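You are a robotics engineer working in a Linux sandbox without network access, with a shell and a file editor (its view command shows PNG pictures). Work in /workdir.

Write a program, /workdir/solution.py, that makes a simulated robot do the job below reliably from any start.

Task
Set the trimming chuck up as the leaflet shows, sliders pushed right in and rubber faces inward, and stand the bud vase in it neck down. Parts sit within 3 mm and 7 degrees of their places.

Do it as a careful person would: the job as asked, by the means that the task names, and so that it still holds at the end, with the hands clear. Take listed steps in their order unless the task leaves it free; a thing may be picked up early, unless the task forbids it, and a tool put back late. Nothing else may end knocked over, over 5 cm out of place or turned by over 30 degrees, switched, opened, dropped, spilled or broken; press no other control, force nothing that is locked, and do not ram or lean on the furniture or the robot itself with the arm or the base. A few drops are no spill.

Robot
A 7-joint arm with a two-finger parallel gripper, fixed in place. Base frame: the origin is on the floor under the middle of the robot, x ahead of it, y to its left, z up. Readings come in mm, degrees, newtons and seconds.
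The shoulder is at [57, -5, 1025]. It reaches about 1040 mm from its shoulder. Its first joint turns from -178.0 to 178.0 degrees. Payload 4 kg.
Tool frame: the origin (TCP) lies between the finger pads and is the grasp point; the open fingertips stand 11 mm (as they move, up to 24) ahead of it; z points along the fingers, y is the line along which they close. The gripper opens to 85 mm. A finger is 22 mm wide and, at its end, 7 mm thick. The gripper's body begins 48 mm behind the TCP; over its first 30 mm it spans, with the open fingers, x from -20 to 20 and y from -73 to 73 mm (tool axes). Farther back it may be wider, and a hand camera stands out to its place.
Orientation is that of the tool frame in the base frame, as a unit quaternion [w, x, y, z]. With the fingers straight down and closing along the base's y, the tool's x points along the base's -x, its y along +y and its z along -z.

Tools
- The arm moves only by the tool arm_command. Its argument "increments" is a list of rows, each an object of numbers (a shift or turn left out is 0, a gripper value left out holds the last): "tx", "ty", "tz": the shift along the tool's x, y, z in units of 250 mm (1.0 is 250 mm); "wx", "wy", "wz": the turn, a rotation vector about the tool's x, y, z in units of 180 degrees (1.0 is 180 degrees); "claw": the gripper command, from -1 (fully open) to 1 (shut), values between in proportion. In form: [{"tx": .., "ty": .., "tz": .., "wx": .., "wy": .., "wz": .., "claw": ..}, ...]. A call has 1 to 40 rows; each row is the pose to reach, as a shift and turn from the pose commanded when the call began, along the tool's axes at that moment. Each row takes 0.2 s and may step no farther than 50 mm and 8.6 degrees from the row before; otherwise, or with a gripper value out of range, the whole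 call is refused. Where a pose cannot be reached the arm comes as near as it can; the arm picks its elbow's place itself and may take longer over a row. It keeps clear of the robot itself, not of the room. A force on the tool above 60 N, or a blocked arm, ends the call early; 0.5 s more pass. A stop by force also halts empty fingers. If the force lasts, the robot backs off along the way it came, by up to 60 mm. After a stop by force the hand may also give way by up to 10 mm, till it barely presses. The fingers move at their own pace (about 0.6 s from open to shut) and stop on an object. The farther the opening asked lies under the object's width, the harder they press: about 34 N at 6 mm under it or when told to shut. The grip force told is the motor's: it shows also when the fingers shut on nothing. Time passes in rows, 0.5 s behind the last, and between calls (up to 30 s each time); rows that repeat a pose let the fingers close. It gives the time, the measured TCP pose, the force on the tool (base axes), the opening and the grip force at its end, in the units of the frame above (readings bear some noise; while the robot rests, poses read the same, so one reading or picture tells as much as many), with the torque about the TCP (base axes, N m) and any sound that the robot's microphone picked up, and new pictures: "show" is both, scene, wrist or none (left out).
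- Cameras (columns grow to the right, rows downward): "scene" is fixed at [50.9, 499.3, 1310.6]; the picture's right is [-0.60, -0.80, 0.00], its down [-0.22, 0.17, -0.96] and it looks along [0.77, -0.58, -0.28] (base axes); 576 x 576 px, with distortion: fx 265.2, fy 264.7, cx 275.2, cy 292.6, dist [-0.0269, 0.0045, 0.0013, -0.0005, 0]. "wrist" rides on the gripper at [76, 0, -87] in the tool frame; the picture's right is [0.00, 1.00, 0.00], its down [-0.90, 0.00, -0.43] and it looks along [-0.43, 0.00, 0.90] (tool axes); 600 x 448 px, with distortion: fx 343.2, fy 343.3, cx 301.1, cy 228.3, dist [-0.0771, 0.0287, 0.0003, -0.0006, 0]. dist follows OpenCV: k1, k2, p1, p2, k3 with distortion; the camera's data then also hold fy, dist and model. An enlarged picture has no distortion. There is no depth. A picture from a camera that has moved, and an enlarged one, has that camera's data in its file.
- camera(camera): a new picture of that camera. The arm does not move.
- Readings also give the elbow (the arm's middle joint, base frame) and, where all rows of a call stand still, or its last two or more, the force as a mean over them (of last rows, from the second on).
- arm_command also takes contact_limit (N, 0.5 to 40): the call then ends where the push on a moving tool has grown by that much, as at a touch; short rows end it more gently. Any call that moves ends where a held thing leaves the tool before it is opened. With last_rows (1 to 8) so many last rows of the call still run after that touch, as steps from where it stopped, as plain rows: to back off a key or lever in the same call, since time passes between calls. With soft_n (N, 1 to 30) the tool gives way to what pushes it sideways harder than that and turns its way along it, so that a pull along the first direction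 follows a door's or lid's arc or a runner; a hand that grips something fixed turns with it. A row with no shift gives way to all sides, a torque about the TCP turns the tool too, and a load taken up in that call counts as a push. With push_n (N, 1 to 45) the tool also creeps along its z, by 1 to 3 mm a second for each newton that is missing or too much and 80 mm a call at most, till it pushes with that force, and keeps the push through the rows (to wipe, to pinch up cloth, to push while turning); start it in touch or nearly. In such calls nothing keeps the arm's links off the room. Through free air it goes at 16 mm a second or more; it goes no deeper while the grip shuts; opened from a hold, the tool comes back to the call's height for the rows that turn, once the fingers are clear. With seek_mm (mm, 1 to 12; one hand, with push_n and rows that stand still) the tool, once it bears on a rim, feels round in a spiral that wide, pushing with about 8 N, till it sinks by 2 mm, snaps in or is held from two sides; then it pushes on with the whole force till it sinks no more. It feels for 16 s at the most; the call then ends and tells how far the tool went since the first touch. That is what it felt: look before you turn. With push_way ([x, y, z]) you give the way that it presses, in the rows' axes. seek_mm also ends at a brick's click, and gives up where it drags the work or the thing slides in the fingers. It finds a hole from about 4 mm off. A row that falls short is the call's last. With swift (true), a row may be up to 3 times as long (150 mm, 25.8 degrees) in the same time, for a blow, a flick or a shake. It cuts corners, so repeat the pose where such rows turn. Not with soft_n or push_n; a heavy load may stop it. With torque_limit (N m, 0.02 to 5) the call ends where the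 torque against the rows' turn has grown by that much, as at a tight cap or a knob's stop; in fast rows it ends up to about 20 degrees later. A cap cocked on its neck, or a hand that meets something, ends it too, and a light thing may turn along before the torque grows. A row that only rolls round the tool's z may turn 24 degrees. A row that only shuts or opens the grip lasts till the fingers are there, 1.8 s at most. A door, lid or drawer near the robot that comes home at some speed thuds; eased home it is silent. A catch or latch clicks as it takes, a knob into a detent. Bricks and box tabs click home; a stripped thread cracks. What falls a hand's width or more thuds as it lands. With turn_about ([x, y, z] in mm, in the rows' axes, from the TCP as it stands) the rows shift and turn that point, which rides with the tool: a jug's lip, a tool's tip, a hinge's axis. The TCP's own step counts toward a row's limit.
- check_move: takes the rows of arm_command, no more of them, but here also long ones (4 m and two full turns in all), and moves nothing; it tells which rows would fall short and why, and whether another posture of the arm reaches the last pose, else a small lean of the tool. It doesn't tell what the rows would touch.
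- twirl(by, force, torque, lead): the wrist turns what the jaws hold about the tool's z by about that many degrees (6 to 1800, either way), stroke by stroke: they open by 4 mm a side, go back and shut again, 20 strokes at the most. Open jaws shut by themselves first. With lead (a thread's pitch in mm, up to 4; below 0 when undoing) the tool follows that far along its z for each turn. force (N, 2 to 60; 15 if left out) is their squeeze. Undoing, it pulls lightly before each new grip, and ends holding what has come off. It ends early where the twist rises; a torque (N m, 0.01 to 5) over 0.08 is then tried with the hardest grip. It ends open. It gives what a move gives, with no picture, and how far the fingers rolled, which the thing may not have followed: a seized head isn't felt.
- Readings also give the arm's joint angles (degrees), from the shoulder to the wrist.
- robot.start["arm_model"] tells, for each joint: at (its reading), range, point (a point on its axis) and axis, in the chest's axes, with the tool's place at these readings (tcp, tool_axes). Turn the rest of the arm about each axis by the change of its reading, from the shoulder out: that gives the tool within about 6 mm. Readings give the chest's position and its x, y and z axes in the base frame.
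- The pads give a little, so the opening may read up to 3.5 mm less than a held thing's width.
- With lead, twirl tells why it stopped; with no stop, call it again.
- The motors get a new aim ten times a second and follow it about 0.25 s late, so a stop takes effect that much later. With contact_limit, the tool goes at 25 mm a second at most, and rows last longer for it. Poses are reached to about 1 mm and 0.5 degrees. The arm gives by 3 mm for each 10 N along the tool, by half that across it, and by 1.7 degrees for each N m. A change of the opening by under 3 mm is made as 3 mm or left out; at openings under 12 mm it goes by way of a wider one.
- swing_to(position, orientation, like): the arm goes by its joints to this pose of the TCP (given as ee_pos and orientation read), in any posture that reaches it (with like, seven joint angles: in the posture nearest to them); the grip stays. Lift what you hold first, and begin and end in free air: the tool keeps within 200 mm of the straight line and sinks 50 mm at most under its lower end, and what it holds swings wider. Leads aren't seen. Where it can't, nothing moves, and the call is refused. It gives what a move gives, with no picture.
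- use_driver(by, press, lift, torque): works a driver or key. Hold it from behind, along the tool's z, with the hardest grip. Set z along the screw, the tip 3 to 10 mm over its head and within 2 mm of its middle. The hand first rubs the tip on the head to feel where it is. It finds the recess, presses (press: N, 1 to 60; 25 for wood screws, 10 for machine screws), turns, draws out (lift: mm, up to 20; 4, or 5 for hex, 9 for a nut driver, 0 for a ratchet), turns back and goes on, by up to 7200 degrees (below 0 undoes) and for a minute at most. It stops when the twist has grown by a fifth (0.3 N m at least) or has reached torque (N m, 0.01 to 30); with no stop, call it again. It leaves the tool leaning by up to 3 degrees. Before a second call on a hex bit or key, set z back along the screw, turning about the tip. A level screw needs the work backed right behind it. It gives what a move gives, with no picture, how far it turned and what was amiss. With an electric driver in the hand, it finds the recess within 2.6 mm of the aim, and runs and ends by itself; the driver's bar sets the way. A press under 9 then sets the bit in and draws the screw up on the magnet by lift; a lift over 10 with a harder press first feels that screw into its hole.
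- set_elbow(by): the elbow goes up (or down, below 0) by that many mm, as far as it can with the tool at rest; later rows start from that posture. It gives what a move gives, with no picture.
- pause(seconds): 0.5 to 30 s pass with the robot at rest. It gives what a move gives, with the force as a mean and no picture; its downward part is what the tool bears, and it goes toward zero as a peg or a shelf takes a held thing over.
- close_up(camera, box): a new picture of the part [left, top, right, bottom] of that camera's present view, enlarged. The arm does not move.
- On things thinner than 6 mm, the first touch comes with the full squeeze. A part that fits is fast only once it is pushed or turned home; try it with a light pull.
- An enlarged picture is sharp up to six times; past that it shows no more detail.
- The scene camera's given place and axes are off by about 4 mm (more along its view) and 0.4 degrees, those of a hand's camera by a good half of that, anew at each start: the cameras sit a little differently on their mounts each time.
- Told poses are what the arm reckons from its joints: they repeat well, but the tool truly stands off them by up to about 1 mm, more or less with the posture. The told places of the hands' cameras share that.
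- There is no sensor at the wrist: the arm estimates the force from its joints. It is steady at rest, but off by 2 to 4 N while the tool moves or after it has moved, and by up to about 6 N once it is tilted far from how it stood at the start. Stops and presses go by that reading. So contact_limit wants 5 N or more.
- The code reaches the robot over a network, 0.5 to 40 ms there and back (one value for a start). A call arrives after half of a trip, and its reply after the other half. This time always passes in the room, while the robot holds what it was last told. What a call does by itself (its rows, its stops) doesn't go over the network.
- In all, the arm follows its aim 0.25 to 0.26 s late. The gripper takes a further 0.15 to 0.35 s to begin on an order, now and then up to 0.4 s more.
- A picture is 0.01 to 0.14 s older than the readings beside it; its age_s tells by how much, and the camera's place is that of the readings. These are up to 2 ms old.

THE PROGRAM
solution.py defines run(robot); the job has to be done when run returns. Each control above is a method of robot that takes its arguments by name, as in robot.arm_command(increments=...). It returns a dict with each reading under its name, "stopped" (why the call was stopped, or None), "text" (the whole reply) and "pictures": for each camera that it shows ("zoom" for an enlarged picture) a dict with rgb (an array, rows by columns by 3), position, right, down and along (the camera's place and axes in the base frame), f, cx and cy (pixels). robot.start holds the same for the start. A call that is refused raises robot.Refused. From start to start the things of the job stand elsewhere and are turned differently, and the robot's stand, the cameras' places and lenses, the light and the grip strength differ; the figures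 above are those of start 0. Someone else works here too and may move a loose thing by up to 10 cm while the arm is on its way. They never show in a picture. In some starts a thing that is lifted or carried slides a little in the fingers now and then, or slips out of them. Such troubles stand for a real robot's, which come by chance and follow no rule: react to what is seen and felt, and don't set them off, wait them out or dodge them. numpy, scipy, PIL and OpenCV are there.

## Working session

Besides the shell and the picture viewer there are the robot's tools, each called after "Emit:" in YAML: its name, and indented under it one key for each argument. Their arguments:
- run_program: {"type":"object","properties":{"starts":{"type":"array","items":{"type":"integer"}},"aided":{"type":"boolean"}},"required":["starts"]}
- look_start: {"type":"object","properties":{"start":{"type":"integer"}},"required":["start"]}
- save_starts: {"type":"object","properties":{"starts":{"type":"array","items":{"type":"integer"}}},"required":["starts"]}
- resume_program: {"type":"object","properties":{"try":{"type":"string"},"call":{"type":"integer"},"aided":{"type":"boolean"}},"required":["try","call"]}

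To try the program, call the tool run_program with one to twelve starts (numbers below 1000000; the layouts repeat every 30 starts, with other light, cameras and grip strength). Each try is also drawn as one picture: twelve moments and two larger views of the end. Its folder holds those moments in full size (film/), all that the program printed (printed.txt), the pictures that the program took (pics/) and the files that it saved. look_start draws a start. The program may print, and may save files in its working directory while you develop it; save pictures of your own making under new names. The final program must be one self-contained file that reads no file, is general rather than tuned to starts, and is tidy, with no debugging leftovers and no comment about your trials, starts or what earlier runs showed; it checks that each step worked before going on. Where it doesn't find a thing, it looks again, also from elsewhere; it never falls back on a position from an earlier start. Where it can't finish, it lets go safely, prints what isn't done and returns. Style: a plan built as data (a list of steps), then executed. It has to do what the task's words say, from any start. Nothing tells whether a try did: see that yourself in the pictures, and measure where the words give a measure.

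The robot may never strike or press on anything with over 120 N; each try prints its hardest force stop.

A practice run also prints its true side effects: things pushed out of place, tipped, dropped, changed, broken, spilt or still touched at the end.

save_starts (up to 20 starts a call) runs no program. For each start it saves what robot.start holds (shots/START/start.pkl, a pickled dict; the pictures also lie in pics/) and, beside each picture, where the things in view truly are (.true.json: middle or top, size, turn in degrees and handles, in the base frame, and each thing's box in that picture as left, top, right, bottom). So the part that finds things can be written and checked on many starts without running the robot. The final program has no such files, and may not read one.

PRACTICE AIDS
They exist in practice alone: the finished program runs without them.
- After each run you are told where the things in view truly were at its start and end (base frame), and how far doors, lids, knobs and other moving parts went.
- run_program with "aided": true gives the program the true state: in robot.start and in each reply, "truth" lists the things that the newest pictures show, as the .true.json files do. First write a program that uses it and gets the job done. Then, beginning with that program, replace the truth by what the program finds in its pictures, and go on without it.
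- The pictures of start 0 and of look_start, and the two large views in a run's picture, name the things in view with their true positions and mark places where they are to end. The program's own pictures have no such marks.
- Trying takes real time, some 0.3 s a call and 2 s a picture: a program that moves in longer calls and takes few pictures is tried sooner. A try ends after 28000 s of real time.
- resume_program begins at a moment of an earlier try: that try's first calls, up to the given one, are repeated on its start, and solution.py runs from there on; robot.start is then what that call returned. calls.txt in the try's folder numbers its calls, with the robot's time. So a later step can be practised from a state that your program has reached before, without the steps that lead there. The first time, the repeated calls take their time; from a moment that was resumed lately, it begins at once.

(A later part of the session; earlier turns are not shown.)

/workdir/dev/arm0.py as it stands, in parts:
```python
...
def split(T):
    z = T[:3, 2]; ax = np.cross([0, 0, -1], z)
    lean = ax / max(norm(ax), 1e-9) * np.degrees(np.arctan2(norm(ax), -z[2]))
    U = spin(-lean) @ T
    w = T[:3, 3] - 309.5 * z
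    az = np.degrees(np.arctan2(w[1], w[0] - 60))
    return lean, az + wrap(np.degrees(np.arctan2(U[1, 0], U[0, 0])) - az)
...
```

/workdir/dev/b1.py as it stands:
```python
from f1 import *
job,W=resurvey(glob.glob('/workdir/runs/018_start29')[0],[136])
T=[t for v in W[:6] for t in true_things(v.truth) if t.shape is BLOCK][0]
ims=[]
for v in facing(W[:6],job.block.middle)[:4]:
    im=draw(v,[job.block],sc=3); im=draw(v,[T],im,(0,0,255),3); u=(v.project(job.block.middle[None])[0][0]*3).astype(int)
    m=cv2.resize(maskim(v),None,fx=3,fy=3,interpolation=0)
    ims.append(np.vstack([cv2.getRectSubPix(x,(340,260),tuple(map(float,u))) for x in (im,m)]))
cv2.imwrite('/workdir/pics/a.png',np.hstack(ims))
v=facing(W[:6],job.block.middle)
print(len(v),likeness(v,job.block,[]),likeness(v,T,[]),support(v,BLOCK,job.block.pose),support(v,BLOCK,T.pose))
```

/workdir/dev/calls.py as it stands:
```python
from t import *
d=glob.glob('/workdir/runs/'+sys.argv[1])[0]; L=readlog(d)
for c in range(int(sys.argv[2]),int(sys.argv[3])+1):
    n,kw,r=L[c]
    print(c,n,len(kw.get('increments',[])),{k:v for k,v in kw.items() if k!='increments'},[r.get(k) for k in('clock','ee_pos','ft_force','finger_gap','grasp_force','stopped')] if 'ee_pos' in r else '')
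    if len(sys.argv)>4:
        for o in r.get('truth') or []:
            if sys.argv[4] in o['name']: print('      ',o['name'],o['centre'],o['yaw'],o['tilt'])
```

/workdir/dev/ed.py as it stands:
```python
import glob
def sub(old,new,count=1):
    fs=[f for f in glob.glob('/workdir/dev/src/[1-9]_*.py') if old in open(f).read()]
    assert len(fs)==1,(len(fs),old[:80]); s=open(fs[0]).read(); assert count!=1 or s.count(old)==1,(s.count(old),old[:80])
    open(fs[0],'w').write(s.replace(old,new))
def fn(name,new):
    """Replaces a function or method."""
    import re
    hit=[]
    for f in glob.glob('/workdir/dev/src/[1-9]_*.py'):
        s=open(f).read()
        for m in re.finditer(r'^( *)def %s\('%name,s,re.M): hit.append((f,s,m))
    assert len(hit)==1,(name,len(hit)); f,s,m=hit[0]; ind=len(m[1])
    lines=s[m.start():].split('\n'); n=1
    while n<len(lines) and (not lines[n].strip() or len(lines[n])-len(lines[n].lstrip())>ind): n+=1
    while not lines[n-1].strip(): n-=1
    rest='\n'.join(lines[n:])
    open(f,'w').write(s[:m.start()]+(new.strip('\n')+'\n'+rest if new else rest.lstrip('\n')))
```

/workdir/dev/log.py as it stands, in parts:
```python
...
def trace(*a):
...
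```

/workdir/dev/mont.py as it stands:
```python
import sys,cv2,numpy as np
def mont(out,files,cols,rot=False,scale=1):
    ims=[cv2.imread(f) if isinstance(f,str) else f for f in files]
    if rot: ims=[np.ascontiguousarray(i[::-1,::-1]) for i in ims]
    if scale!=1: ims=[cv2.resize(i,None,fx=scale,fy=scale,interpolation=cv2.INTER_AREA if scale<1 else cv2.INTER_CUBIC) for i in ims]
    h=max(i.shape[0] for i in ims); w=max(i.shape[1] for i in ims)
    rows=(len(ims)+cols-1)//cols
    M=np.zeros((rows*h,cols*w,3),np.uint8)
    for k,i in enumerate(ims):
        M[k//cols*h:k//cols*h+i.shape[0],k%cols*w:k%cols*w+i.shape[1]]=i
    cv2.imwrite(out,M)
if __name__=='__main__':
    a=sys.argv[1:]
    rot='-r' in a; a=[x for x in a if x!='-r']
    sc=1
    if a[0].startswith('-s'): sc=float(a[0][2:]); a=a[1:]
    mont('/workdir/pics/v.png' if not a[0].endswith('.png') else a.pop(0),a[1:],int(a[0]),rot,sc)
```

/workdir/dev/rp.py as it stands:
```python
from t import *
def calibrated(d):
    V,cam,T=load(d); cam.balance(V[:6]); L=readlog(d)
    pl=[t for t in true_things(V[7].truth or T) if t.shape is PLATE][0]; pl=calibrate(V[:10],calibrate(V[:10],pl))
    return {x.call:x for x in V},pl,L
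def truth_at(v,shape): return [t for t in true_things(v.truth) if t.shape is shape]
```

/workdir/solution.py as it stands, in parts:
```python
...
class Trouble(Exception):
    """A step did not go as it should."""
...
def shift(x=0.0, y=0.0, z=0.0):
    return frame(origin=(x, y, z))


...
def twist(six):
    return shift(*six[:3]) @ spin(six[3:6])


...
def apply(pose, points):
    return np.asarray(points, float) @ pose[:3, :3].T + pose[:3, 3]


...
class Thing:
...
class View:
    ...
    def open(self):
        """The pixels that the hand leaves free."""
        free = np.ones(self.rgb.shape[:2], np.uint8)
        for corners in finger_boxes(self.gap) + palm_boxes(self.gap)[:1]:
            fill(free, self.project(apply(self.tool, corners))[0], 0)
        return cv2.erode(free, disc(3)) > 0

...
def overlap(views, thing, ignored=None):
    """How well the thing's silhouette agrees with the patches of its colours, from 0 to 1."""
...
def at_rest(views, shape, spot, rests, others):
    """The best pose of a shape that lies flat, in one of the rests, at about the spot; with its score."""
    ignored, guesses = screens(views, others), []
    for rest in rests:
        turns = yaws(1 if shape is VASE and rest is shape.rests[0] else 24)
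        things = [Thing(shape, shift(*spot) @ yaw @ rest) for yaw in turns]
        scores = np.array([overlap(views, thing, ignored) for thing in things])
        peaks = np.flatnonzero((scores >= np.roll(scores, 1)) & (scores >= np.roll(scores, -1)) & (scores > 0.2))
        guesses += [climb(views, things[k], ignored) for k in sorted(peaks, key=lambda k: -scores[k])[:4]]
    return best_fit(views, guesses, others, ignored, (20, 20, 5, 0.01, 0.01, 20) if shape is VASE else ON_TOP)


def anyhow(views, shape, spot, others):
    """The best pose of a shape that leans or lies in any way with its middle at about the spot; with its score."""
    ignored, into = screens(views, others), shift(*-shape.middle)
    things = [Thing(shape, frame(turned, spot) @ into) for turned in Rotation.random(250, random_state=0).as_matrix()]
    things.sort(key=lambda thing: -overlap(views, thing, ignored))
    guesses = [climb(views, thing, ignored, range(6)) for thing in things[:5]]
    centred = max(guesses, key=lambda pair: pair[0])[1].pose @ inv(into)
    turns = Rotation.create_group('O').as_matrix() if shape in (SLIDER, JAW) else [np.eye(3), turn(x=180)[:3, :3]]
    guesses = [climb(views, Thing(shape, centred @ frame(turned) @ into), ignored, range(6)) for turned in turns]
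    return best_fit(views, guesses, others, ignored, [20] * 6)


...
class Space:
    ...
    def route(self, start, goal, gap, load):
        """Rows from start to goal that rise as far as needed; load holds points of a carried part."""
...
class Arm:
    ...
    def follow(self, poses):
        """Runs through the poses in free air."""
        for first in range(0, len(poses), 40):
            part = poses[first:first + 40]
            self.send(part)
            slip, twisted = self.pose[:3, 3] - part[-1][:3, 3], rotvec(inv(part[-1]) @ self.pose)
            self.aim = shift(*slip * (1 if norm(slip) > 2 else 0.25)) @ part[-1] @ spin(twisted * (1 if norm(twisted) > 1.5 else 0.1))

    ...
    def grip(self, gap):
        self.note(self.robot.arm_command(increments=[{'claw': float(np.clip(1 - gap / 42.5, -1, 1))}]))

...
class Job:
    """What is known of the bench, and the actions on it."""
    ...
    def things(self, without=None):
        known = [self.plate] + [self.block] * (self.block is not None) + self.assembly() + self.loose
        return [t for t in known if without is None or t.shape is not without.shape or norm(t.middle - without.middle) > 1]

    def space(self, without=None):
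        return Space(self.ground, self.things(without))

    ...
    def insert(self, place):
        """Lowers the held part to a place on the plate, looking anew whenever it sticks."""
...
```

View /workdir/pics/a.png

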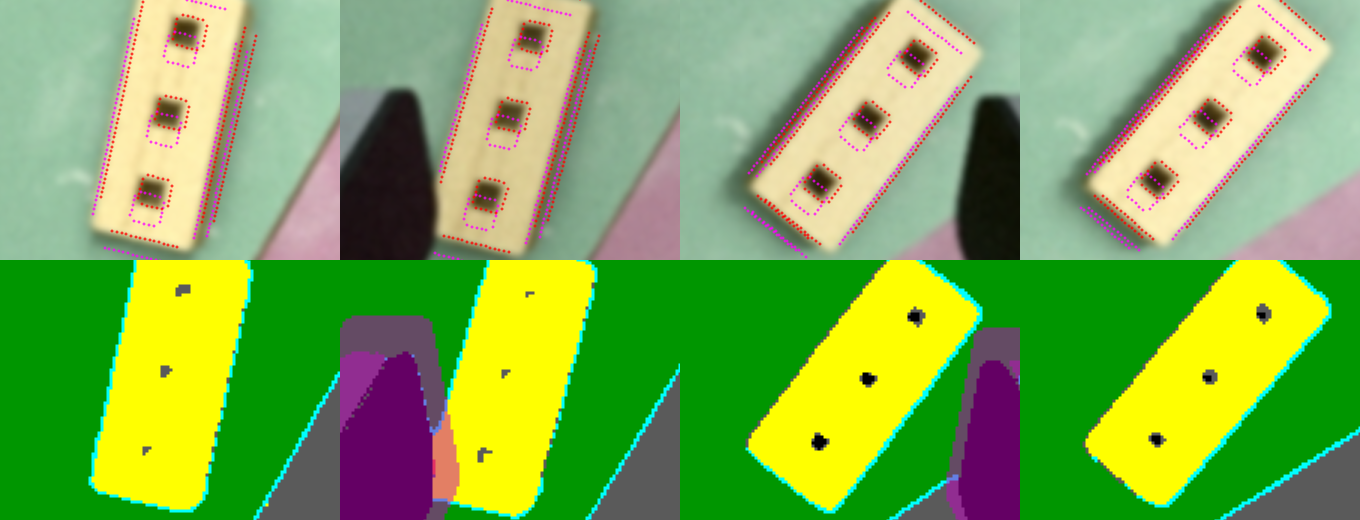

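```bash
cd /workdir; python3 - <<'E'
import sys; sys.path.insert(0,'dev')
from ed import *
fn('climb','''
def climb(views, thing, ignored, rest=None):
    """Shifts and turns a thing till its silhouette agrees best; one that lies in a rest keeps to it."""
    best = overlap(views, thing, ignored), thing
    axes, pivot = (range(6), shift(*thing.shape.middle)) if rest is None else ((0, 1, 5), inv(rest))
    for size, axis, sign in product((4, 4, 2, 1), axes, (1, -1)):
        move = pivot @ twist(sign * size * np.diag((1, 1, 1, 2.5, 2.5, 2.5))[axis]) @ inv(pivot)
        for _ in range(4):
            moved = Thing(thing.shape, best[1].pose @ move)
            score = overlap(views, moved, ignored)
            if score <= best[0]:
                break
            best = score, moved
    return best
''')
sub("guesses += [climb(views, things[k], ignored) for k","guesses += [climb(views, things[k], ignored, rest) for k")
sub("climb(views, thing, ignored, range(6))","climb(views, thing, ignored)")
sub("@ into), ignored, range(6)) for turned in turns]","@ into), ignored) for turned in turns]")
E
python3 dev/b1.py | tail -3; python3 dev/f1.py 017_start7 $(grep TROUBLE runs/017_start7/trace.txt | head -2 | awk '{print $1}') | cut -c1-250
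cat > dev/drop.py <<'E'

# ---- development: lets go of some parts in mid-carry, to practise the recovery
_travel = Job.travel
_seen = {}
def _dropping(self, goal):
    if self.held:
        name = self.held.shape.name; _seen[name] = _seen.get(name, 0) + 1
        share = DROPS.get((name, _seen[name]))
        if share is not None:
            load = apply(self.held.pose, np.vstack([self.held.shape.corners, self.held.shape.points[::4]]))
            rows = self.space().route(self.arm.aim, goal, self.arm.gap, load)
            way = np.array([norm((r[:3, 3] - goal[:3, 3])[:2]) for r in rows])
            n = int(np.argmin(abs(way - (1 - share) * way[0]))) + 1
            self.arm.follow(rows[:n]); self.arm.grip(min(85, self.width + 8)); self.arm.grip(0)
            raise Trouble('practice drop of a ' + name)
    return _travel(self, goal)
Job.travel = _dropping
E
cat > dev/build.py <<'E'
import glob,sys,os
D=os.path.dirname(os.path.abspath(__file__))
def source(): return ''.join(open(f).read() for f in sorted(glob.glob(D+'/src/[1-9]_*.py'))).rstrip()+'\n'
if __name__=='__main__':
    s=source()
    if 'final' not in sys.argv:
        s+=open(D+'/log.py').read()
        if len(sys.argv)>1: s+='DROPS = %r\n'%{(a.split(':')[0],int(a.split(':')[1])):float(a.split(':')[2]) for a in sys.argv[1:]}+open(D+'/drop.py').read()
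    else: s=''.join(l for l in s.splitlines(True) if not l.strip().startswith('trace('))
    open(D+'/../solution.py','w').write(s); print(len(s.split('\n')),'lines')
E
python3 dev/build.py
```

```text
    survey 740.73 p2.2 t0/0 b2.0 t0/0 r1.5 t0/0 r1.4 t1/0 r1.1 t0/0 s2.0 t0/0 s1.6 t0/0 s1.4 t0/0 j2.3 t0/0 j2.4 t0/0 j1.8 t0/0 v2.4 t0/0
   time 4 [('rod', 0), ('rod', 1), ('rod', 2), ('slider', 0), ('slider', 1), ('slider', 2)]
5 0.9070662433860263 0.7108420169404649 0.9125 0.3642857
    rods [9.7 9.8 9.8]
    fallen slider [582.5 215.0 778.7] 0.84 s1.7 t0/0 0.86 s2.4 t0/0
    survey 740.68 p1.9 t0/0 b0.9 t0/0 r1.6 t0/0 r0.9 t0/0 r1.1 t0/0 s1.0 t0/0 s1.1 t0/0 j1.2 t0/0 j1.3 t0/0 j0.9 t0/0 v1.5 t0/0 s1.7 t0/0
   time 8 []
    inspect slider 0 0.55 [38.6 0.2 -0.2] [-0.0 -0.3 -0.7]
    rods [10.0 10.0 9.7]
    fallen slider [670.0 160.0 770.7] 0.70 s5.1 t99/59 0.89 s1.3 t58/59
    fallen slider [582.5 215.0 778.7] 0.85 s1.8 t0/0 0.87 s2.3 t0/0
    survey 740.68 p2.1 t0/0 b1.1 t0/0 r1.8 t0/0 r1.1 t0/0 r1.2 t0/0 s1.0 t0/0 j1.2 t0/0 j1.1 t0/0 j0.8 t0/0 v1.7 t0/0 s1.3 t58/59 s1.8 t0/0
   time 10 []
1575 lines
```

Emit:
run_program:
  starts: [16,17,18,19,20,21,22,23,24,25,26,27]
  aided: true

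```text
start 16: the program ran to its end; ended at 263 s after 203 calls; force stops 0; side effects: none; picture: runs/019_start16/film.png
truly, at the start (base frame, mm): chuck plate middle [720.0, 205.0, 753.0], turned -90.0 degrees; chuck slider middle [532.0, 299.0, 758.0], turned -63.0 degrees; square rod middle [550.0, 101.0, 781.0], turned -80.0 degrees; chuck jaw middle [557.0, 227.0, 754.0], turned 148.0 degrees; chuck slider middle [598.0, 394.0, 758.0], turned 13.0 degrees; square rod middle [556.0, 66.0, 781.0], turned -80.0 degrees; chuck jaw middle [548.0, 171.0, 754.0], turned -140.0 degrees; chuck slider middle [819.0, 363.0, 758.0], turned -21.0 degrees; square rod middle [563.0, 30.0, 781.0], turned -80.0 degrees; chuck jaw middle [799.0, 424.0, 754.0], turned -82.0 degrees; upturned bud vase middle [779.0, -52.0, 793.0], turned -142.0 degrees; rod block middle [556.0, 66.0, 752.0], turned -80.0 degrees; bisque collar middle [745.0, 10.0, 755.0], turned -90.0 degrees; red thumb nut middle [660.0, -265.0, 876.0], turned -90.0 degrees; torn screen middle [750.0, -170.0, 760.0], turned -90.0 degrees
truly, at the end (base frame, mm): chuck plate middle [720.0, 205.0, 753.0], turned -90.0 degrees; chuck slider middle [664.0, 206.0, 770.0], turned -180.0 degrees; chuck jaw middle [673.0, 206.0, 836.0], turned 180.0 degrees; chuck slider middle [748.0, 254.0, 770.0], turned 60.0 degrees; square rod middle [664.0, 206.0, 803.0], turned 0.0 degrees; chuck jaw middle [743.0, 246.0, 836.0], turned 60.0 degrees; chuck slider middle [748.0, 157.0, 770.0], turned -60.0 degrees; square rod middle [748.0, 254.0, 803.0], turned -30.0 degrees; chuck jaw middle [744.0, 165.0, 836.0], turned -60.0 degrees; upturned bud vase middle [720.0, 205.0, 820.0], turned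 -171.0 degrees; leaflet middle [966.0, 213.0, 873.0], turned -91.0 degrees; bisque collar middle [745.0, 10.0, 755.0], turned -90.0 degrees; rod block middle [555.0, 65.0, 752.0], turned -81.0 degrees
Done: the chuck is set up and the vase stands in it.

start 17: the program ran to its end; ended at 288 s after 217 calls; force stops 0; side effects: none; picture: runs/019_start17/film.png
truly, at the start (base frame, mm): chuck plate middle [586.0, 103.0, 753.0], turned -90.0 degrees; chuck slider middle [521.0, 353.0, 758.0], turned 22.0 degrees; square rod middle [439.0, -110.0, 781.0], turned -65.0 degrees; chuck jaw middle [520.0, 265.0, 754.0], turned 90.0 degrees; chuck slider middle [605.0, 328.0, 758.0], turned 4.0 degrees; square rod middle [454.0, -143.0, 781.0], turned -65.0 degrees; chuck jaw middle [461.0, 275.0, 754.0], turned -74.0 degrees; chuck slider middle [594.0, 263.0, 758.0], turned 28.0 degrees; square rod middle [469.0, -175.0, 781.0], turned -65.0 degrees; chuck jaw middle [375.0, 137.0, 754.0], turned -61.0 degrees; upturned bud vase middle [697.0, -135.0, 793.0], turned -62.0 degrees; bisque collar middle [595.0, -90.0, 755.0], turned -90.0 degrees; rod block middle [454.0, -143.0, 752.0], turned -65.0 degrees; leaflet middle [818.0, 153.0, 873.0], turned -90.0 degrees
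truly, at the end (base frame, mm): chuck plate middle [586.0, 103.0, 753.0], turned -90.0 degrees; chuck slider middle [529.0, 102.0, 770.0], turned 0.0 degrees; square rod middle [613.0, 54.0, 803.0], turned -60.0 degrees; chuck jaw middle [609.0, 143.0, 836.0], turned 60.0 degrees; chuck slider middle [613.0, 151.0, 770.0], turned 60.0 degrees; chuck jaw middle [537.0, 103.0, 836.0], turned 180.0 degrees; chuck slider middle [613.0, 54.0, 770.0], turned -60.0 degrees; square rod middle [529.0, 103.0, 803.0], turned -90.0 degrees; chuck jaw middle [609.0, 62.0, 836.0], turned -60.0 degrees; upturned bud vase middle [584.0, 102.0, 820.0], turned -56.0 degrees; leaflet middle [818.0, 153.0, 873.0], turned -90.0 degrees; bisque collar middle [595.0, -90.0, 755.0], turned -90.0 degrees; rod block middle [454.0, -142.0, 752.0], turned -65.0 degrees
Done: the chuck is set up and the vase stands in it.

start 18: the program ran to its end; ended at 383 s after 277 calls; force stops 0; side effects: none; picture: runs/019_start18/film.png
truly, at the start (base frame, mm): chuck plate middle [623.0, 161.0, 753.0], turned -85.0 degrees; chuck slider middle [477.0, 345.0, 758.0], turned -169.0 degrees; square rod middle [434.0, 93.0, 781.0], turned -83.0 degrees; chuck jaw middle [432.0, 407.0, 754.0], turned 31.0 degrees; chuck slider middle [567.0, 332.0, 758.0], turned 1.0 degrees; square rod middle [438.0, 57.0, 781.0], turned -83.0 degrees; chuck jaw middle [581.0, 398.0, 754.0], turned 89.0 degrees; chuck slider middle [697.0, 320.0, 758.0], turned -10.0 degrees; square rod middle [443.0, 21.0, 781.0], turned -83.0 degrees; chuck jaw middle [653.0, 401.0, 754.0], turned 55.0 degrees; upturned bud vase middle [725.0, -65.0, 793.0], turned 136.0 degrees; rod block middle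 [438.0, 57.0, 752.0], turned -83.0 degrees
truly, at the end (base frame, mm): chuck plate middle [623.0, 161.0, 753.0], turned -85.0 degrees; chuck slider middle [648.0, 211.0, 770.0], turned -116.0 degrees; chuck jaw middle [644.0, 202.0, 836.0], turned 64.0 degrees; chuck slider middle [567.0, 157.0, 770.0], turned 5.0 degrees; square rod middle [567.0, 157.0, 803.0], turned -85.0 degrees; chuck jaw middle [575.0, 158.0, 836.0], turned -175.0 degrees; chuck slider middle [656.0, 115.0, 770.0], turned -55.0 degrees; chuck jaw middle [650.0, 123.0, 836.0], turned -55.0 degrees; upturned bud vase middle [622.0, 161.0, 820.0], turned 28.0 degrees; leaflet middle [881.0, 151.0, 873.0], turned -90.0 degrees; bisque collar middle [644.0, -41.0, 755.0], turned -90.0 degrees; rod block middle [437.0, 57.0, 752.0], turned -83.0 degrees
Trouble: stopped in row 2: the held thing left the tool; the commanded pose is now the measured one.
Trouble: stopped in row 2: the held thing left the tool; the commanded pose is now the measured one.
Done: the chuck is set up and the vase stands in it.

start 19: the program ran to its end; ended at 270 s after 203 calls; force stops 0; side effects: none; picture: runs/019_start19/film.png
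truly, at the start (base frame, mm): chuck plate middle [558.0, 3.0, 753.0], turned -88.0 degrees; chuck slider middle [394.0, 55.0, 758.0], turned -162.0 degrees; square rod middle [440.0, -172.0, 781.0], turned -112.0 degrees; chuck jaw middle [386.0, 233.0, 754.0], turned 150.0 degrees; chuck slider middle [634.0, 185.0, 758.0], turned -90.0 degrees; square rod middle [426.0, -206.0, 781.0], turned -112.0 degrees; chuck jaw middle [460.0, 237.0, 754.0], turned 99.0 degrees; chuck slider middle [535.0, 177.0, 758.0], turned 16.0 degrees; square rod middle [412.0, -239.0, 781.0], turned -112.0 degrees; chuck jaw middle [629.0, 251.0, 754.0], turned -112.0 degrees; upturned bud vase middle [565.0, -212.0, 793.0], turned -118.0 degrees
truly, at the end (base frame, mm): chuck plate middle [558.0, 3.0, 753.0], turned -88.0 degrees; chuck slider middle [501.0, 1.0, 770.0], turned -178.0 degrees; square rod middle [501.0, 1.0, 803.0], turned -88.0 degrees; chuck jaw middle [580.0, 44.0, 836.0], turned 62.0 degrees; chuck slider middle [584.0, 53.0, 770.0], turned -118.0 degrees; square rod middle [584.0, 52.0, 803.0], turned -28.0 degrees; chuck jaw middle [583.0, -36.0, 836.0], turned -58.0 degrees; chuck slider middle [587.0, -45.0, 770.0], turned -58.0 degrees; chuck jaw middle [509.0, 1.0, 836.0], turned -178.0 degrees; upturned bud vase middle [556.0, 3.0, 820.0], turned 28.0 degrees; bisque collar middle [528.0, -171.0, 755.0], turned -90.0 degrees; leaflet middle [827.0, 32.0, 873.0], turned -92.0 degrees; rod block middle [426.0, -205.0, 752.0], turned -112.0 degrees
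Done: the chuck is set up and the vase stands in it.

start 20: the program ran to its end; ended at 564 s after 422 calls; force stops 0; side effects: none; picture: runs/019_start20/film.png
truly, at the start (base frame, mm): chuck plate middle [502.0, 103.0, 753.0], turned 92.0 degrees; chuck slider middle [456.0, 293.0, 758.0], turned -3.0 degrees; square rod middle [443.0, -83.0, 781.0], turned -55.0 degrees; chuck jaw middle [441.0, 345.0, 754.0], turned -19.0 degrees; chuck slider middle [528.0, 281.0, 758.0], turned -9.0 degrees; square rod middle [464.0, -113.0, 781.0], turned -55.0 degrees; chuck jaw middle [544.0, 354.0, 754.0], turned -105.0 degrees; chuck slider middle [658.0, 237.0, 758.0], turned -78.0 degrees; square rod middle [484.0, -142.0, 781.0], turned -55.0 degrees; chuck jaw middle [377.0, 289.0, 754.0], turned 50.0 degrees; upturned bud vase middle [653.0, -159.0, 793.0], turned 105.0 degrees; rod block middle [464.0, -113.0, 752.0], turned -55.0 degrees; bisque collar middle [637.0, -106.0, 755.0], turned -79.0 degrees; leaflet middle [828.0, 105.0, 873.0], turned -90.0 degrees; torn screen middle [600.0, -270.0, 760.0], turned -90.0 degrees; red thumb nut middle [510.0, -365.0, 876.0], turned -90.0 degrees
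truly, at the end (base frame, mm): chuck plate middle [502.0, 103.0, 753.0], turned 92.0 degrees; chuck slider middle [472.0, 152.0, 770.0], turned -58.0 degrees; square rod middle [477.0, 53.0, 803.0], turned -28.0 degrees; chuck jaw middle [550.0, 107.0, 835.0], turned 2.0 degrees; chuck slider middle [560.0, 106.0, 770.0], turned 2.0 degrees; square rod middle [559.0, 107.0, 803.0], turned 2.0 degrees; chuck jaw middle [477.0, 144.0, 836.0], turned 122.0 degrees; chuck slider middle [476.0, 53.0, 770.0], turned 62.0 degrees; square rod middle [473.0, 151.0, 803.0], turned -58.0 degrees; chuck jaw middle [481.0, 61.0, 836.0], turned -118.0 degrees; upturned bud vase middle [502.0, 103.0, 820.0], turned 8.0 degrees; rod block middle [464.0, -112.0, 752.0], turned -55.0 degrees; bisque collar middle [637.0, -106.0, 755.0], turned -79.0 degrees; leaflet middle [828.0, 105.0, 873.0], turned -90.0 degrees
Trouble: the slider is not where it was seen.
Trouble: not all parts are seen in their places.
Trouble: the slider cannot be reached in its slot.
Trouble: the slider cannot be reached in its slot.
Trouble: the slider cannot be reached in its slot.
Trouble: the slider cannot be reached in its slot.
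Trouble: the slider cannot be reached in its slot.
Trouble: the slider cannot be reached in its slot.
Trouble: the slider cannot be reached in its slot.
Trouble: the slider cannot be reached in its slot.
Not done: push slider 1 right in

start 21: the program ran to its end; ended at 293 s after 214 calls; force stops 0; side effects: none; picture: runs/019_start21/film.png
truly, at the start (base frame, mm): chuck plate middle [638.0, 192.0, 753.0], turned -88.0 degrees; chuck slider middle [427.0, 355.0, 758.0], turned -113.0 degrees; square rod middle [429.0, 29.0, 781.0], turned -85.0 degrees; chuck jaw middle [764.0, 402.0, 754.0], turned 86.0 degrees; chuck slider middle [463.0, 250.0, 758.0], turned 68.0 degrees; square rod middle [432.0, -7.0, 781.0], turned -85.0 degrees; chuck jaw middle [632.0, 408.0, 754.0], turned -166.0 degrees; chuck slider middle [696.0, 405.0, 758.0], turned -156.0 degrees; square rod middle [435.0, -42.0, 781.0], turned -85.0 degrees; chuck jaw middle [584.0, 44.0, 754.0], turned -4.0 degrees; upturned bud vase middle [732.0, -65.0, 793.0], turned -166.0 degrees; red thumb nut middle [560.0, -315.0, 876.0], turned -90.0 degrees; brush bridge middle [560.0, -400.0, 853.0], turned -90.0 degrees; new screen middle [560.0, -400.0, 827.0], turned -90.0 degrees; red thumb nut middle [560.0, -485.0, 876.0], turned -90.0 degrees; strainer stand middle [560.0, -400.0, 811.0], turned -90.0 degrees
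truly, at the end (base frame, mm): chuck plate middle [638.0, 191.0, 753.0], turned -88.0 degrees; chuck slider middle [665.0, 241.0, 770.0], turned -119.0 degrees; chuck jaw middle [664.0, 152.0, 836.0], turned -58.0 degrees; chuck slider middle [581.0, 190.0, 770.0], turned 1.0 degrees; square rod middle [581.0, 190.0, 803.0], turned 1.0 degrees; chuck jaw middle [660.0, 232.0, 836.0], turned 61.0 degrees; chuck slider middle [668.0, 144.0, 770.0], turned 122.0 degrees; square rod middle [664.0, 240.0, 803.0], turned -29.0 degrees; chuck jaw middle [589.0, 190.0, 836.0], turned -179.0 degrees; upturned bud vase middle [637.0, 191.0, 820.0], turned -148.0 degrees; leaflet middle [875.0, 155.0, 873.0], turned -90.0 degrees; bisque collar middle [645.0, -40.0, 755.0], turned -90.0 degrees; rod block middle [431.0, -7.0, 752.0], turned -85.0 degrees
Done: the chuck is set up and the vase stands in it.

start 22: the program ran to its end; ended at 264 s after 203 calls; force stops 0; side effects: none; picture: runs/019_start22/film.png
truly, at the start (base frame, mm): chuck plate middle [596.0, 154.0, 753.0], turned -87.0 degrees; chuck slider middle [444.0, 337.0, 758.0], turned -19.0 degrees; square rod middle [452.0, -24.0, 781.0], turned -79.0 degrees; chuck jaw middle [674.0, 401.0, 754.0], turned 11.0 degrees; chuck slider middle [538.0, 322.0, 758.0], turned -17.0 degrees; square rod middle [459.0, -59.0, 781.0], turned -79.0 degrees; chuck jaw middle [550.0, 415.0, 754.0], turned -72.0 degrees; chuck slider middle [685.0, 310.0, 758.0], turned -21.0 degrees; square rod middle [466.0, -94.0, 781.0], turned -79.0 degrees; chuck jaw middle [729.0, 375.0, 754.0], turned -67.0 degrees; upturned bud vase middle [559.0, -96.0, 793.0], turned 115.0 degrees
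truly, at the end (base frame, mm): chuck plate middle [596.0, 154.0, 753.0], turned -87.0 degrees; chuck slider middle [622.0, 204.0, 770.0], turned 63.0 degrees; square rod middle [626.0, 107.0, 803.0], turned -57.0 degrees; chuck jaw middle [548.0, 153.0, 836.0], turned -177.0 degrees; chuck slider middle [540.0, 152.0, 770.0], turned 3.0 degrees; square rod middle [540.0, 152.0, 803.0], turned 3.0 degrees; chuck jaw middle [618.0, 194.0, 836.0], turned 63.0 degrees; chuck slider middle [626.0, 106.0, 770.0], turned -57.0 degrees; chuck jaw middle [622.0, 115.0, 836.0], turned -57.0 degrees; upturned bud vase middle [595.0, 153.0, 820.0], turned 112.0 degrees; bisque collar middle [645.0, -40.0, 755.0], turned -90.0 degrees; leaflet middle [880.0, 139.0, 873.0], turned -90.0 degrees; rod block middle [458.0, -59.0, 752.0], turned -79.0 degrees
Done: the chuck is set up and the vase stands in it.

start 23: the program ran to its end; ended at 292 s after 215 calls; force stops 0; side effects: none; picture: runs/019_start23/film.png
truly, at the start (base frame, mm): chuck plate middle [670.0, 5.0, 753.0], turned -90.0 degrees; chuck slider middle [503.0, 26.0, 758.0], turned 53.0 degrees; square rod middle [521.0, -178.0, 781.0], turned -86.0 degrees; chuck jaw middle [507.0, 253.0, 754.0], turned -38.0 degrees; chuck slider middle [488.0, 96.0, 758.0], turned 95.0 degrees; square rod middle [524.0, -214.0, 781.0], turned -86.0 degrees; chuck jaw middle [602.0, 186.0, 754.0], turned -118.0 degrees; chuck slider middle [698.0, 174.0, 758.0], turned -129.0 degrees; square rod middle [526.0, -250.0, 781.0], turned -86.0 degrees; chuck jaw middle [758.0, 168.0, 754.0], turned -78.0 degrees; upturned bud vase middle [767.0, -177.0, 793.0], turned -113.0 degrees; rod block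 middle [524.0, -214.0, 752.0], turned -86.0 degrees; bisque collar middle [695.0, -190.0, 755.0], turned -90.0 degrees
truly, at the end (base frame, mm): chuck plate middle [670.0, 5.0, 753.0], turned -90.0 degrees; chuck slider middle [699.0, -44.0, 770.0], turned -60.0 degrees; square rod middle [699.0, -43.0, 803.0], turned -60.0 degrees; chuck jaw middle [694.0, 45.0, 836.0], turned 60.0 degrees; chuck slider middle [614.0, 5.0, 770.0], turned 0.0 degrees; square rod middle [614.0, 5.0, 803.0], turned -90.0 degrees; chuck jaw middle [623.0, 5.0, 836.0], turned -180.0 degrees; chuck slider middle [699.0, 53.0, 770.0], turned -120.0 degrees; chuck jaw middle [694.0, -35.0, 836.0], turned -60.0 degrees; upturned bud vase middle [670.0, 5.0, 820.0], turned -109.0 degrees; leaflet middle [925.0, 14.0, 873.0], turned -89.0 degrees; bisque collar middle [695.0, -190.0, 755.0], turned -90.0 degrees; rod block middle [522.0, -214.0, 752.0], turned -86.0 degrees
Done: the chuck is set up and the vase stands in it.

start 24: the program ran to its end; ended at 329 s after 257 calls; force stops 0; side effects: none; picture: runs/019_start24/film.png
truly, at the start (base frame, mm): chuck plate middle [620.0, 66.0, 753.0], turned -99.0 degrees; chuck slider middle [445.0, 290.0, 758.0], turned -114.0 degrees; square rod middle [559.0, -105.0, 781.0], turned -86.0 degrees; chuck jaw middle [521.0, 240.0, 754.0], turned 108.0 degrees; chuck slider middle [581.0, 276.0, 758.0], turned 8.0 degrees; square rod middle [562.0, -141.0, 781.0], turned -86.0 degrees; chuck jaw middle [440.0, 105.0, 754.0], turned 13.0 degrees; chuck slider middle [694.0, 271.0, 758.0], turned 55.0 degrees; square rod middle [565.0, -177.0, 781.0], turned -86.0 degrees; chuck jaw middle [770.0,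 235.0, 754.0], turned 136.0 degrees; upturned bud vase middle [714.0, -148.0, 793.0], turned 103.0 degrees; red thumb nut middle [560.0, -415.0, 876.0], turned -90.0 degrees; brush bridge middle [560.0, -500.0, 853.0], turned -90.0 degrees; new screen middle [560.0, -500.0, 827.0], turned -90.0 degrees; rod block middle [562.0, -141.0, 752.0], turned -86.0 degrees; torn screen middle [650.0, -320.0, 760.0], turned -90.0 degrees
truly, at the end (base frame, mm): chuck plate middle [620.0, 65.0, 753.0], turned -99.0 degrees; chuck slider middle [564.0, 75.0, 770.0], turned 171.0 degrees; chuck jaw middle [651.0, 101.0, 836.0], turned 51.0 degrees; chuck slider middle [656.0, 108.0, 770.0], turned 51.0 degrees; square rod middle [565.0, 75.0, 803.0], turned -99.0 degrees; chuck jaw middle [573.0, 74.0, 836.0], turned 171.0 degrees; chuck slider middle [640.0, 13.0, 770.0], turned -69.0 degrees; square rod middle [656.0, 108.0, 803.0], turned -129.0 degrees; chuck jaw middle [637.0, 22.0, 836.0], turned -69.0 degrees; upturned bud vase middle [620.0, 66.0, 820.0], turned 41.0 degrees; leaflet middle [879.0, -25.0, 873.0], turned -89.0 degrees; bisque collar middle [645.0, -140.0, 755.0], turned -90.0 degrees; rod block middle [561.0, -141.0, 752.0], turned -86.0 degrees
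Trouble: the slider is not where it was seen.
Done: the chuck is set up and the vase stands in it.

start 25: the program ran to its end; ended at 259 s after 203 calls; force stops 0; side effects: none; picture: runs/019_start25/film.png
truly, at the start (base frame, mm): chuck plate middle [547.0, 106.0, 753.0], turned -91.0 degrees; chuck slider middle [429.0, 275.0, 758.0], turned 165.0 degrees; square rod middle [460.0, -57.0, 781.0], turned -59.0 degrees; chuck jaw middle [377.0, 345.0, 754.0], turned -36.0 degrees; chuck slider middle [536.0, 260.0, 758.0], turned 12.0 degrees; square rod middle [479.0, -87.0, 781.0], turned -59.0 degrees; chuck jaw middle [603.0, 263.0, 754.0], turned 145.0 degrees; chuck slider middle [559.0, 337.0, 758.0], turned -95.0 degrees; square rod middle [498.0, -118.0, 781.0], turned -59.0 degrees; chuck jaw middle [675.0, 312.0, 754.0], turned 79.0 degrees; upturned bud vase middle [633.0, -166.0, 793.0], turned -95.0 degrees; rod block middle [479.0, -87.0, 752.0], turned -59.0 degrees; bisque collar middle [595.0, -90.0, 755.0], turned -90.0 degrees
truly, at the end (base frame, mm): chuck plate middle [547.0, 106.0, 753.0], turned -91.0 degrees; chuck slider middle [491.0, 107.0, 770.0], turned 179.0 degrees; chuck jaw middle [572.0, 146.0, 836.0], turned 59.0 degrees; chuck slider middle [575.0, 56.0, 770.0], turned -61.0 degrees; square rod middle [491.0, 107.0, 803.0], turned -1.0 degrees; chuck jaw middle [499.0, 107.0, 836.0], turned 179.0 degrees; chuck slider middle [576.0, 154.0, 770.0], turned -121.0 degrees; square rod middle [577.0, 153.0, 803.0], turned -31.0 degrees; chuck jaw middle [570.0, 64.0, 836.0], turned -61.0 degrees; upturned bud vase middle [547.0, 105.0, 820.0], turned -88.0 degrees; bisque collar middle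 [595.0, -90.0, 755.0], turned -90.0 degrees; leaflet middle [825.0, 105.0, 873.0], turned -92.0 degrees; rod block middle [478.0, -87.0, 752.0], turned -59.0 degrees
Done: the chuck is set up and the vase stands in it.

start 26: the program ran to its end; ended at 264 s after 203 calls; force stops 0; side effects: none; picture: runs/019_start26/film.png
truly, at the start (base frame, mm): chuck plate middle [664.0, 154.0, 753.0], turned -92.0 degrees; chuck slider middle [488.0, 423.0, 758.0], turned 1.0 degrees; square rod middle [572.0, -22.0, 781.0], turned -93.0 degrees; chuck jaw middle [483.0, 80.0, 754.0], turned 124.0 degrees; chuck slider middle [722.0, 378.0, 758.0], turned 76.0 degrees; square rod middle [570.0, -57.0, 781.0], turned -93.0 degrees; chuck jaw middle [600.0, 344.0, 754.0], turned 67.0 degrees; chuck slider middle [671.0, 320.0, 758.0], turned 48.0 degrees; square rod middle [569.0, -93.0, 781.0], turned -93.0 degrees; chuck jaw middle [609.0, 406.0, 754.0], turned 94.0 degrees; upturned bud vase middle [779.0, -48.0, 793.0], turned 33.0 degrees; red thumb nut middle [610.0, -315.0, 876.0], turned -90.0 degrees; brush bridge middle [610.0, -400.0, 853.0], turned -90.0 degrees; new screen middle [610.0, -400.0, 827.0], turned -90.0 degrees; red thumb nut middle [610.0, -485.0, 876.0], turned -90.0 degrees; strainer stand middle [610.0, -400.0, 811.0], turned -90.0 degrees
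truly, at the end (base frame, mm): chuck plate middle [664.0, 154.0, 753.0], turned -92.0 degrees; chuck slider middle [694.0, 202.0, 770.0], turned 58.0 degrees; chuck jaw middle [616.0, 157.0, 836.0], turned 178.0 degrees; chuck slider middle [690.0, 105.0, 770.0], turned -62.0 degrees; square rod middle [608.0, 157.0, 803.0], turned -2.0 degrees; chuck jaw middle [689.0, 194.0, 836.0], turned 58.0 degrees; chuck slider middle [608.0, 157.0, 770.0], turned -2.0 degrees; chuck jaw middle [687.0, 112.0, 836.0], turned -62.0 degrees; upturned bud vase middle [664.0, 154.0, 820.0], turned 28.0 degrees; bisque collar middle [695.0, -40.0, 755.0], turned -90.0 degrees; leaflet middle [937.0, 138.0, 873.0], turned -90.0 degrees; rod block middle [569.0, -58.0, 752.0], turned -93.0 degrees
Done: the chuck is set up and the vase stands in it.

start 27: the program ran to its end; ended at 299 s after 229 calls; force stops 0; side effects: none; picture: runs/019_start27/film.png
truly, at the start (base frame, mm): chuck plate middle [732.0, 107.0, 753.0], turned -91.0 degrees; chuck slider middle [554.0, 171.0, 758.0], turned -50.0 degrees; square rod middle [532.0, -5.0, 781.0], turned -84.0 degrees; chuck jaw middle [561.0, 284.0, 754.0], turned -179.0 degrees; chuck slider middle [634.0, 263.0, 758.0], turned -71.0 degrees; square rod middle [535.0, -40.0, 781.0], turned -84.0 degrees; chuck jaw middle [627.0, 365.0, 754.0], turned 128.0 degrees; chuck slider middle [698.0, 311.0, 758.0], turned 11.0 degrees; square rod middle [539.0, -76.0, 781.0], turned -84.0 degrees; chuck jaw middle [761.0, 352.0, 754.0], turned -29.0 degrees; upturned bud vase middle [755.0, -88.0, 793.0], turned 24.0 degrees; rod block middle [535.0, -40.0, 752.0], turned -84.0 degrees; bisque collar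 middle [705.0, -115.0, 755.0], turned -65.0 degrees; red thumb nut middle [660.0, -365.0, 876.0], turned -90.0 degrees
truly, at the end (base frame, mm): chuck plate middle [732.0, 107.0, 753.0], turned -91.0 degrees; chuck slider middle [761.0, 155.0, 770.0], turned 59.0 degrees; square rod middle [761.0, 155.0, 803.0], turned -31.0 degrees; chuck jaw middle [684.0, 107.0, 836.0], turned 179.0 degrees; chuck slider middle [676.0, 108.0, 770.0], turned 179.0 degrees; chuck jaw middle [757.0, 147.0, 836.0], turned 59.0 degrees; chuck slider middle [760.0, 57.0, 770.0], turned -60.0 degrees; square rod middle [676.0, 108.0, 803.0], turned -1.0 degrees; chuck jaw middle [755.0, 66.0, 836.0], turned -60.0 degrees; upturned bud vase middle [732.0, 107.0, 820.0], turned -25.0 degrees; leaflet middle [975.0, 30.0, 873.0], turned -87.0 degrees; bisque collar middle [705.0, -115.0, 755.0], turned -65.0 degrees; rod block middle [534.0, -41.0, 752.0], turned -84.0 degrees
Trouble: the jaw is not where it was seen.
Done: the chuck is set up and the vase stands in it.
```

```bash
cd /workdir; python3 dev/ev.py 019; grep -E "confirm|TROUBLE|inspect slider 0|pushed|look .*slider" runs/019_start20/trace.txt | cut -c1-200 | head -50; for s in 18 24 27; do echo == $s; grep -B3 TROUBLE runs/019_start$s/trace.txt | cut -c1-200; grep fallen runs/019_start$s/trace.txt; done; for s in 17 21 23; do echo == $s; grep -E "choose|way" runs/019_start$s/trace.txt | grep -v None;  done
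```

```text
019_start16 204 s0.5/0 s0.5/0 s1.0/0 r0.5/1 r0.5/1 r1.0/1 j1.6/5 j1.2/5 j1.4/4 v0.0/0 | troubles 0
019_start17 218 s1.1/0 s1.1/0 s1.4/0 r1.1/1 r1.1/1 r1.0/1 j1.2/5 j1.9/5 j1.0/3 v2.2/0 | troubles 0
019_start18 278 s0.9/0 s1.5/0 s0.9/0 r0.9/2 r1.5/1 r0.9/0 j1.4/5 j2.6/5 j1.2/3 v1.0/0 | troubles 2
019_start19 204 s0.9/0 s0.7/0 s1.1/0 r0.9/1 r0.6/2 r1.1/1 j1.8/5 j1.5/5 j1.1/3 v2.0/0 | troubles 0
019_start20 423 s1.6/0 s0.7/0 s2.3/0 r0.9/1 r1.4/0 r2.3/2 j0.6/5 j1.6/4 j2.6/6 v0.0/0 | troubles 10
019_start21 215 s0.6/0 s0.9/0 s1.4/0 r0.6/1 r0.6/2 r1.4/0 j1.8/4 j1.5/5 j1.2/4 v1.0/0 | troubles 0
019_start22 204 s1.2/0 s0.6/0 s1.0/0 r0.5/1 r1.1/2 r1.0/0 j1.3/5 j2.8/5 j1.5/3 v1.4/0 | troubles 0
019_start23 216 s1.1/0 s1.1/0 s0.2/0 r1.1/1 r1.1/1 r0.2/1 j1.6/5 j1.6/5 j1.0/4 v0.0/0 | troubles 0
019_start24 258 s0.4/0 s0.9/0 s1.4/0 r0.4/2 r0.9/1 r1.3/0 j1.8/5 j1.5/4 j1.6/4 v1.0/0 | troubles 1
019_start25 204 s1.3/0 s0.3/0 s0.2/0 r1.3/1 r1.5/1 r0.2/0 j0.3/5 j1.2/5 j0.3/4 v1.0/0 | troubles 0
019_start26 204 s0.6/0 s0.6/0 s1.1/0 r0.6/0 r0.6/1 r1.1/0 j0.6/4 j0.9/5 j1.3/4 v0.0/0 | troubles 0
019_start27 230 s1.3/0 s0.3/0 s0.2/0 r0.3/1 r0.3/1 r0.2/0 j1.0/5 j1.2/4 j0.9/4 v0.0/0 | troubles 1
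 28 look 0.02 slider-true[-42.8 -38.0 -0.3] t0/0
 28 TROUBLE the slider is not where it was seen
 56 look 0.88 slider-true[0.2 0.5 0.0] t0/0
 68 pushed -0.29
 72 confirm 0 0.79 [1.7 0.6 0.1] [-0.0 -0.2 0.6] slider-true[2.0 0.6 0.0] t0/0
 75 look 0.86 slider-true[0.1 0.4 -0.1] t0/0
 87 pushed 0.42
 91 confirm 1 0.90 [0.5 0.2 0.0] [0.0 -0.0 -0.3] slider-true[0.1 0.4 -0.3] t0/0
 94 look 0.88 slider-true[0.6 0.8 -0.0] t0/0
106 pushed 0.27
110 confirm 2 0.84 [0.2 0.1 0.2] [-0.0 0.0 0.0] slider-true[0.4 1.0 0.2] t0/0
131 confirm 0 0.98 [1.0 0.8 -0.1] [-0.3 1.2 2.0] rod-true[-0.5 -0.1 -0.0] t1/0
147 confirm 1 0.95 [0.7 -0.3 -0.0] [0.4 0.5 1.3] rod-true[0.5 -0.5 -0.1] t1/0
163 confirm 2 0.92 [0.0 0.3 -0.1] [-0.4 -0.1 -0.0] rod-true[-0.3 0.8 -0.4] t0/0
179 confirm 0 0.97 [-0.2 1.3 -0.0] [-0.0 -4.1 0.2] jaw-true[0.4 0.1 0.0] t4/5
195 confirm 1 0.91 [-2.3 -0.6 -0.1] [-0.4 -5.3 0.4] jaw-true[0.4 0.5 0.7] t5/6
211 confirm 2 0.97 [-0.4 0.6 0.1] [0.0 -3.7 0.1] jaw-true[0.1 0.1 0.1] t4/4
227 confirm 0 0.92 [-0.6 0.2 -0.5] [-0.2 0.0 0.0] vase-true[-0.1 1.1 -1.0] t0/0
236 inspect slider 0 0.88 [2.3 0.6 -0.1] [-0.0 0.1 -1.1]
236 TROUBLE not all parts are seen in their places
259 inspect slider 0 0.89 [2.1 0.7 0.1] [-0.0 0.1 0.3]
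259 TROUBLE the slider cannot be reached in its slot
282 inspect slider 0 0.88 [2.3 0.6 -0.1] [-0.0 0.0 -0.8]
282 TROUBLE the slider cannot be reached in its slot
305 inspect slider 0 0.88 [2.1 0.7 0.0] [-0.0 0.0 -0.1]
305 TROUBLE the slider cannot be reached in its slot
328 inspect slider 0 0.88 [2.1 0.8 0.1] [-0.0 0.0 -0.2]
328 TROUBLE the slider cannot be reached in its slot
351 inspect slider 0 0.87 [2.2 0.8 0.2] [0.0 0.1 -0.6]
351 TROUBLE the slider cannot be reached in its slot
374 inspect slider 0 0.88 [2.2 0.7 0.1] [-0.0 0.1 -0.6]
374 TROUBLE the slider cannot be reached in its slot
397 inspect slider 0 0.87 [2.3 0.6 -0.1] [-0.0 0.1 -0.1]
397 TROUBLE the slider cannot be reached in its slot
420 inspect slider 0 0.88 [2.2 0.5 -0.0] [-0.0 0.0 -0.8]
420 TROUBLE the slider cannot be reached in its slot
== 18
 28 look 0.83 slider-true[-1.6 -0.3 -0.5] t0/0
 31 gripped 19.90 [0.0 -0.4 -0.4]
 32 ref 0.85 [0.3 0.0 0.0] 0.02 slider-true[-1.8 -0.7 -0.5] t0/0
 33 TROUBLE stopped in row 2: the held thing left the tool; the commanded pose is now the measured one
--
213 look 0.97 vase-true[-1.0 1.0 0.4] t0/0
216 gripped 55.40 [-0.4 -0.1 0.2]
217 ref 0.73 [-0.2 0.1 -0.0] 0.00 vase-true[-0.7 1.1 0.4] t0/0
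218 TROUBLE stopped in row 2: the held thing left the tool; the commanded pose is now the measured one
241 fallen vase [737.5 25.0 768.5] 0.81 vase-true[-1.8 0.1 2.6] t90/90 0.71 vase-true[4.9 6.4 -9.9] t38/90
== 24
 63 STEP push slider 3 right in
 63 choose [695.1 271.0 757.5] cost 0.05 0.00 width 20 lean 0.00 None
 66 look 0.00 slider-true[60.1 -31.0 -0.5] t0/0
 66 TROUBLE the slider is not where it was seen
== 27
146 STEP put a jaw on rod 2, rubber face inward
146 choose [560.2 285.2 753.8] cost 0.00 1.10 width 22 lean 0.00 None
149 look 0.00 jaw-true[-7.8 98.2 -0.2] t0/0
149 TROUBLE the jaw is not where it was seen
== 17
== 21
162 choose [765.3 403.0 754.0] cost 2.60 3.85 width 38 lean 30.00 [527.5 357.5 753.9]
== 23
162 way out 2.04 42 0.60
```

```bash
cd /workdir; python3 dev/calls.py 019_start20 65 72 slider | grep -v 758.0 | cut -c1-170; for d in runs/01[789]_*; do awk '/pushed/{p=$3} /confirm/&&/slider-true/{printf "%s:%s ", p, $5}' $d/trace.txt; done | tr -d '['; echo; python3 - <<'E'
import sys; sys.path.insert(0,'/workdir/dev')
from t import *
out=[]
for d in sorted(glob.glob('/workdir/runs/01[89]_*')):
    R=[]
    with open(d+'/log.pkl','rb') as f:
        while True:
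            try: R.append(pickle.load(f)[2].get('truth'))
            except EOFError: break
    T=[t for t in R if t and sum('slider' in o['name'] for o in t)==3 and any('plate' in o['name'] for o in t)][-1]
    c=np.array([o['centre'] for o in T if 'plate' in o['name']][0])
    out+=[norm((o['centre']-c)[:2]) for o in T if 'slider' in o['name']]
print(np.sort(out).round(1))
E
```

```text
65 arm_command 2 {} [101.0, [600.7, 108.2, 824.4], [-1.3, 0.0, 1.6], 20.1, 43.7, None]
       chuck slider [601.0, 108.0, 800.0] 3.0 0
66 arm_command 2 {'contact_limit': 7} [103.2, [600.9, 108.2, 794.9], [-0.4, 0.7, 1.5], 20.1, 43.3, "stopped in row 2: the force on the tool changed by as much as was aske
       chuck slider [601.0, 108.0, 770.0] 3.0 0
67 arm_command 2 {} [104.1, [600.6, 108.5, 795.3], [0.4, -1.0, -0.5], 20.1, 43.3, None]
       chuck slider [601.0, 108.0, 771.0] 3.0 0
68 arm_command 2 {'contact_limit': 8} [106.8, [557.9, 106.5, 795.6], [1.8, 0.3, -0.3], 20.1, 43.4, "stopped in row 2: the force on the tool changed by as much as was aske
       chuck slider [558.0, 106.0, 771.0] 3.0 0
69 arm_command 2 {} [107.7, [558.1, 106.3, 795.7], [2.7, 0.6, -0.6], 20.1, 44.3, None]
       chuck slider [558.0, 106.0, 771.0] 3.0 0
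70 arm_command 1 {} [108.8, [556.5, 105.9, 795.8], [-0.9, 1.6, 0.2], 35.1, 0.0, None]
       chuck slider [558.0, 106.0, 770.0] 3.0 0
71 arm_command 2 {} [109.7, [556.4, 105.9, 850.6], [1.3, -0.3, -0.9], 35.1, 0.1, None]
       chuck slider [558.0, 106.0, 770.0] 3.0 0
72 close_up 0 {'camera': 'wrist', 'box': [57, 88, 540, 448]} 
       chuck slider [558.0, 106.0, 770.0] 3.0 0
0.27:0.6 -0.11:0.1 0.29:0.8 1.45:0.1 0.27:0.7 -0.38:0.2 -0.14:0.0 0.29:0.6 -0.08:0.0 1.75:0.0 0.45:0.7 0.06:0.2 2.64:1.2 0.04:0.7 -0.20:0.2 0.09:-0.1 0.30:0.6 0.06:0.1 -0.21:0.2 0.58:0.7 1.21:0.2 -0.27:0.0 0.36:0.6 1.36:0.2 -0.29:-0.0 0.44:0.6 -0.40:0.1 2.00:0.2 0.43:0.5 -0.14:0.2 -0.05:0.2 0.04:0.4 0.22:0.5 0.66:0.1 0.17:0.6 0.62:0.5 1.76:0.4 0.32:0.9 -0.12:0.2 -0.18:0.1 1.63:0.0 0.69:1.0 -5.79:-2.2 -0.41:0.2 1.64:1.6 0.55:0.5 1.28:0.1 0.22:0.7 0.99:0.5 0.29:-0.2 -0.05:0.6 0.23:0.2 -0.48:-0.2 0.52:0.7 1.44:1.1 0.35:0.2 1.98:0.3 0.32:0.6 -0.29:1.7 0.42:0.5 0.27:0.2 -0.15:0.1 -0.37:0.5 0.24:0.5 -0.56:-0.0 0.41:0.4 -0.44:0.1 -0.19:0.0 -0.03:0.5 -0.00:0.1 1.45:0.6 0.77:0.9 -0.77:1.5 -0.39:-0.0 0.27:0.5 -0.26:0.4 -0.56:0.0 0.03:0.5 0.73:0.3 -0.53:0.1 -0.34:0.7 0.73:0.2 
[55.1 55.5 55.6 55.6 55.7 55.8 55.9 55.9 56.  56.  56.  56.  56.  56.  56.  56.  56.1 56.1 56.1 56.1 56.1 56.1 56.1 56.1 56.1 56.3 56.4 56.4 56.4 56.4 56.4 56.4 56.4 56.6 56.6 56.6 56.6 56.6 56.8
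 56.8 56.9 56.9 56.9 56.9 56.9 57.  57.  57.  57.  57.1 57.3 57.3 57.5 58.1]
```

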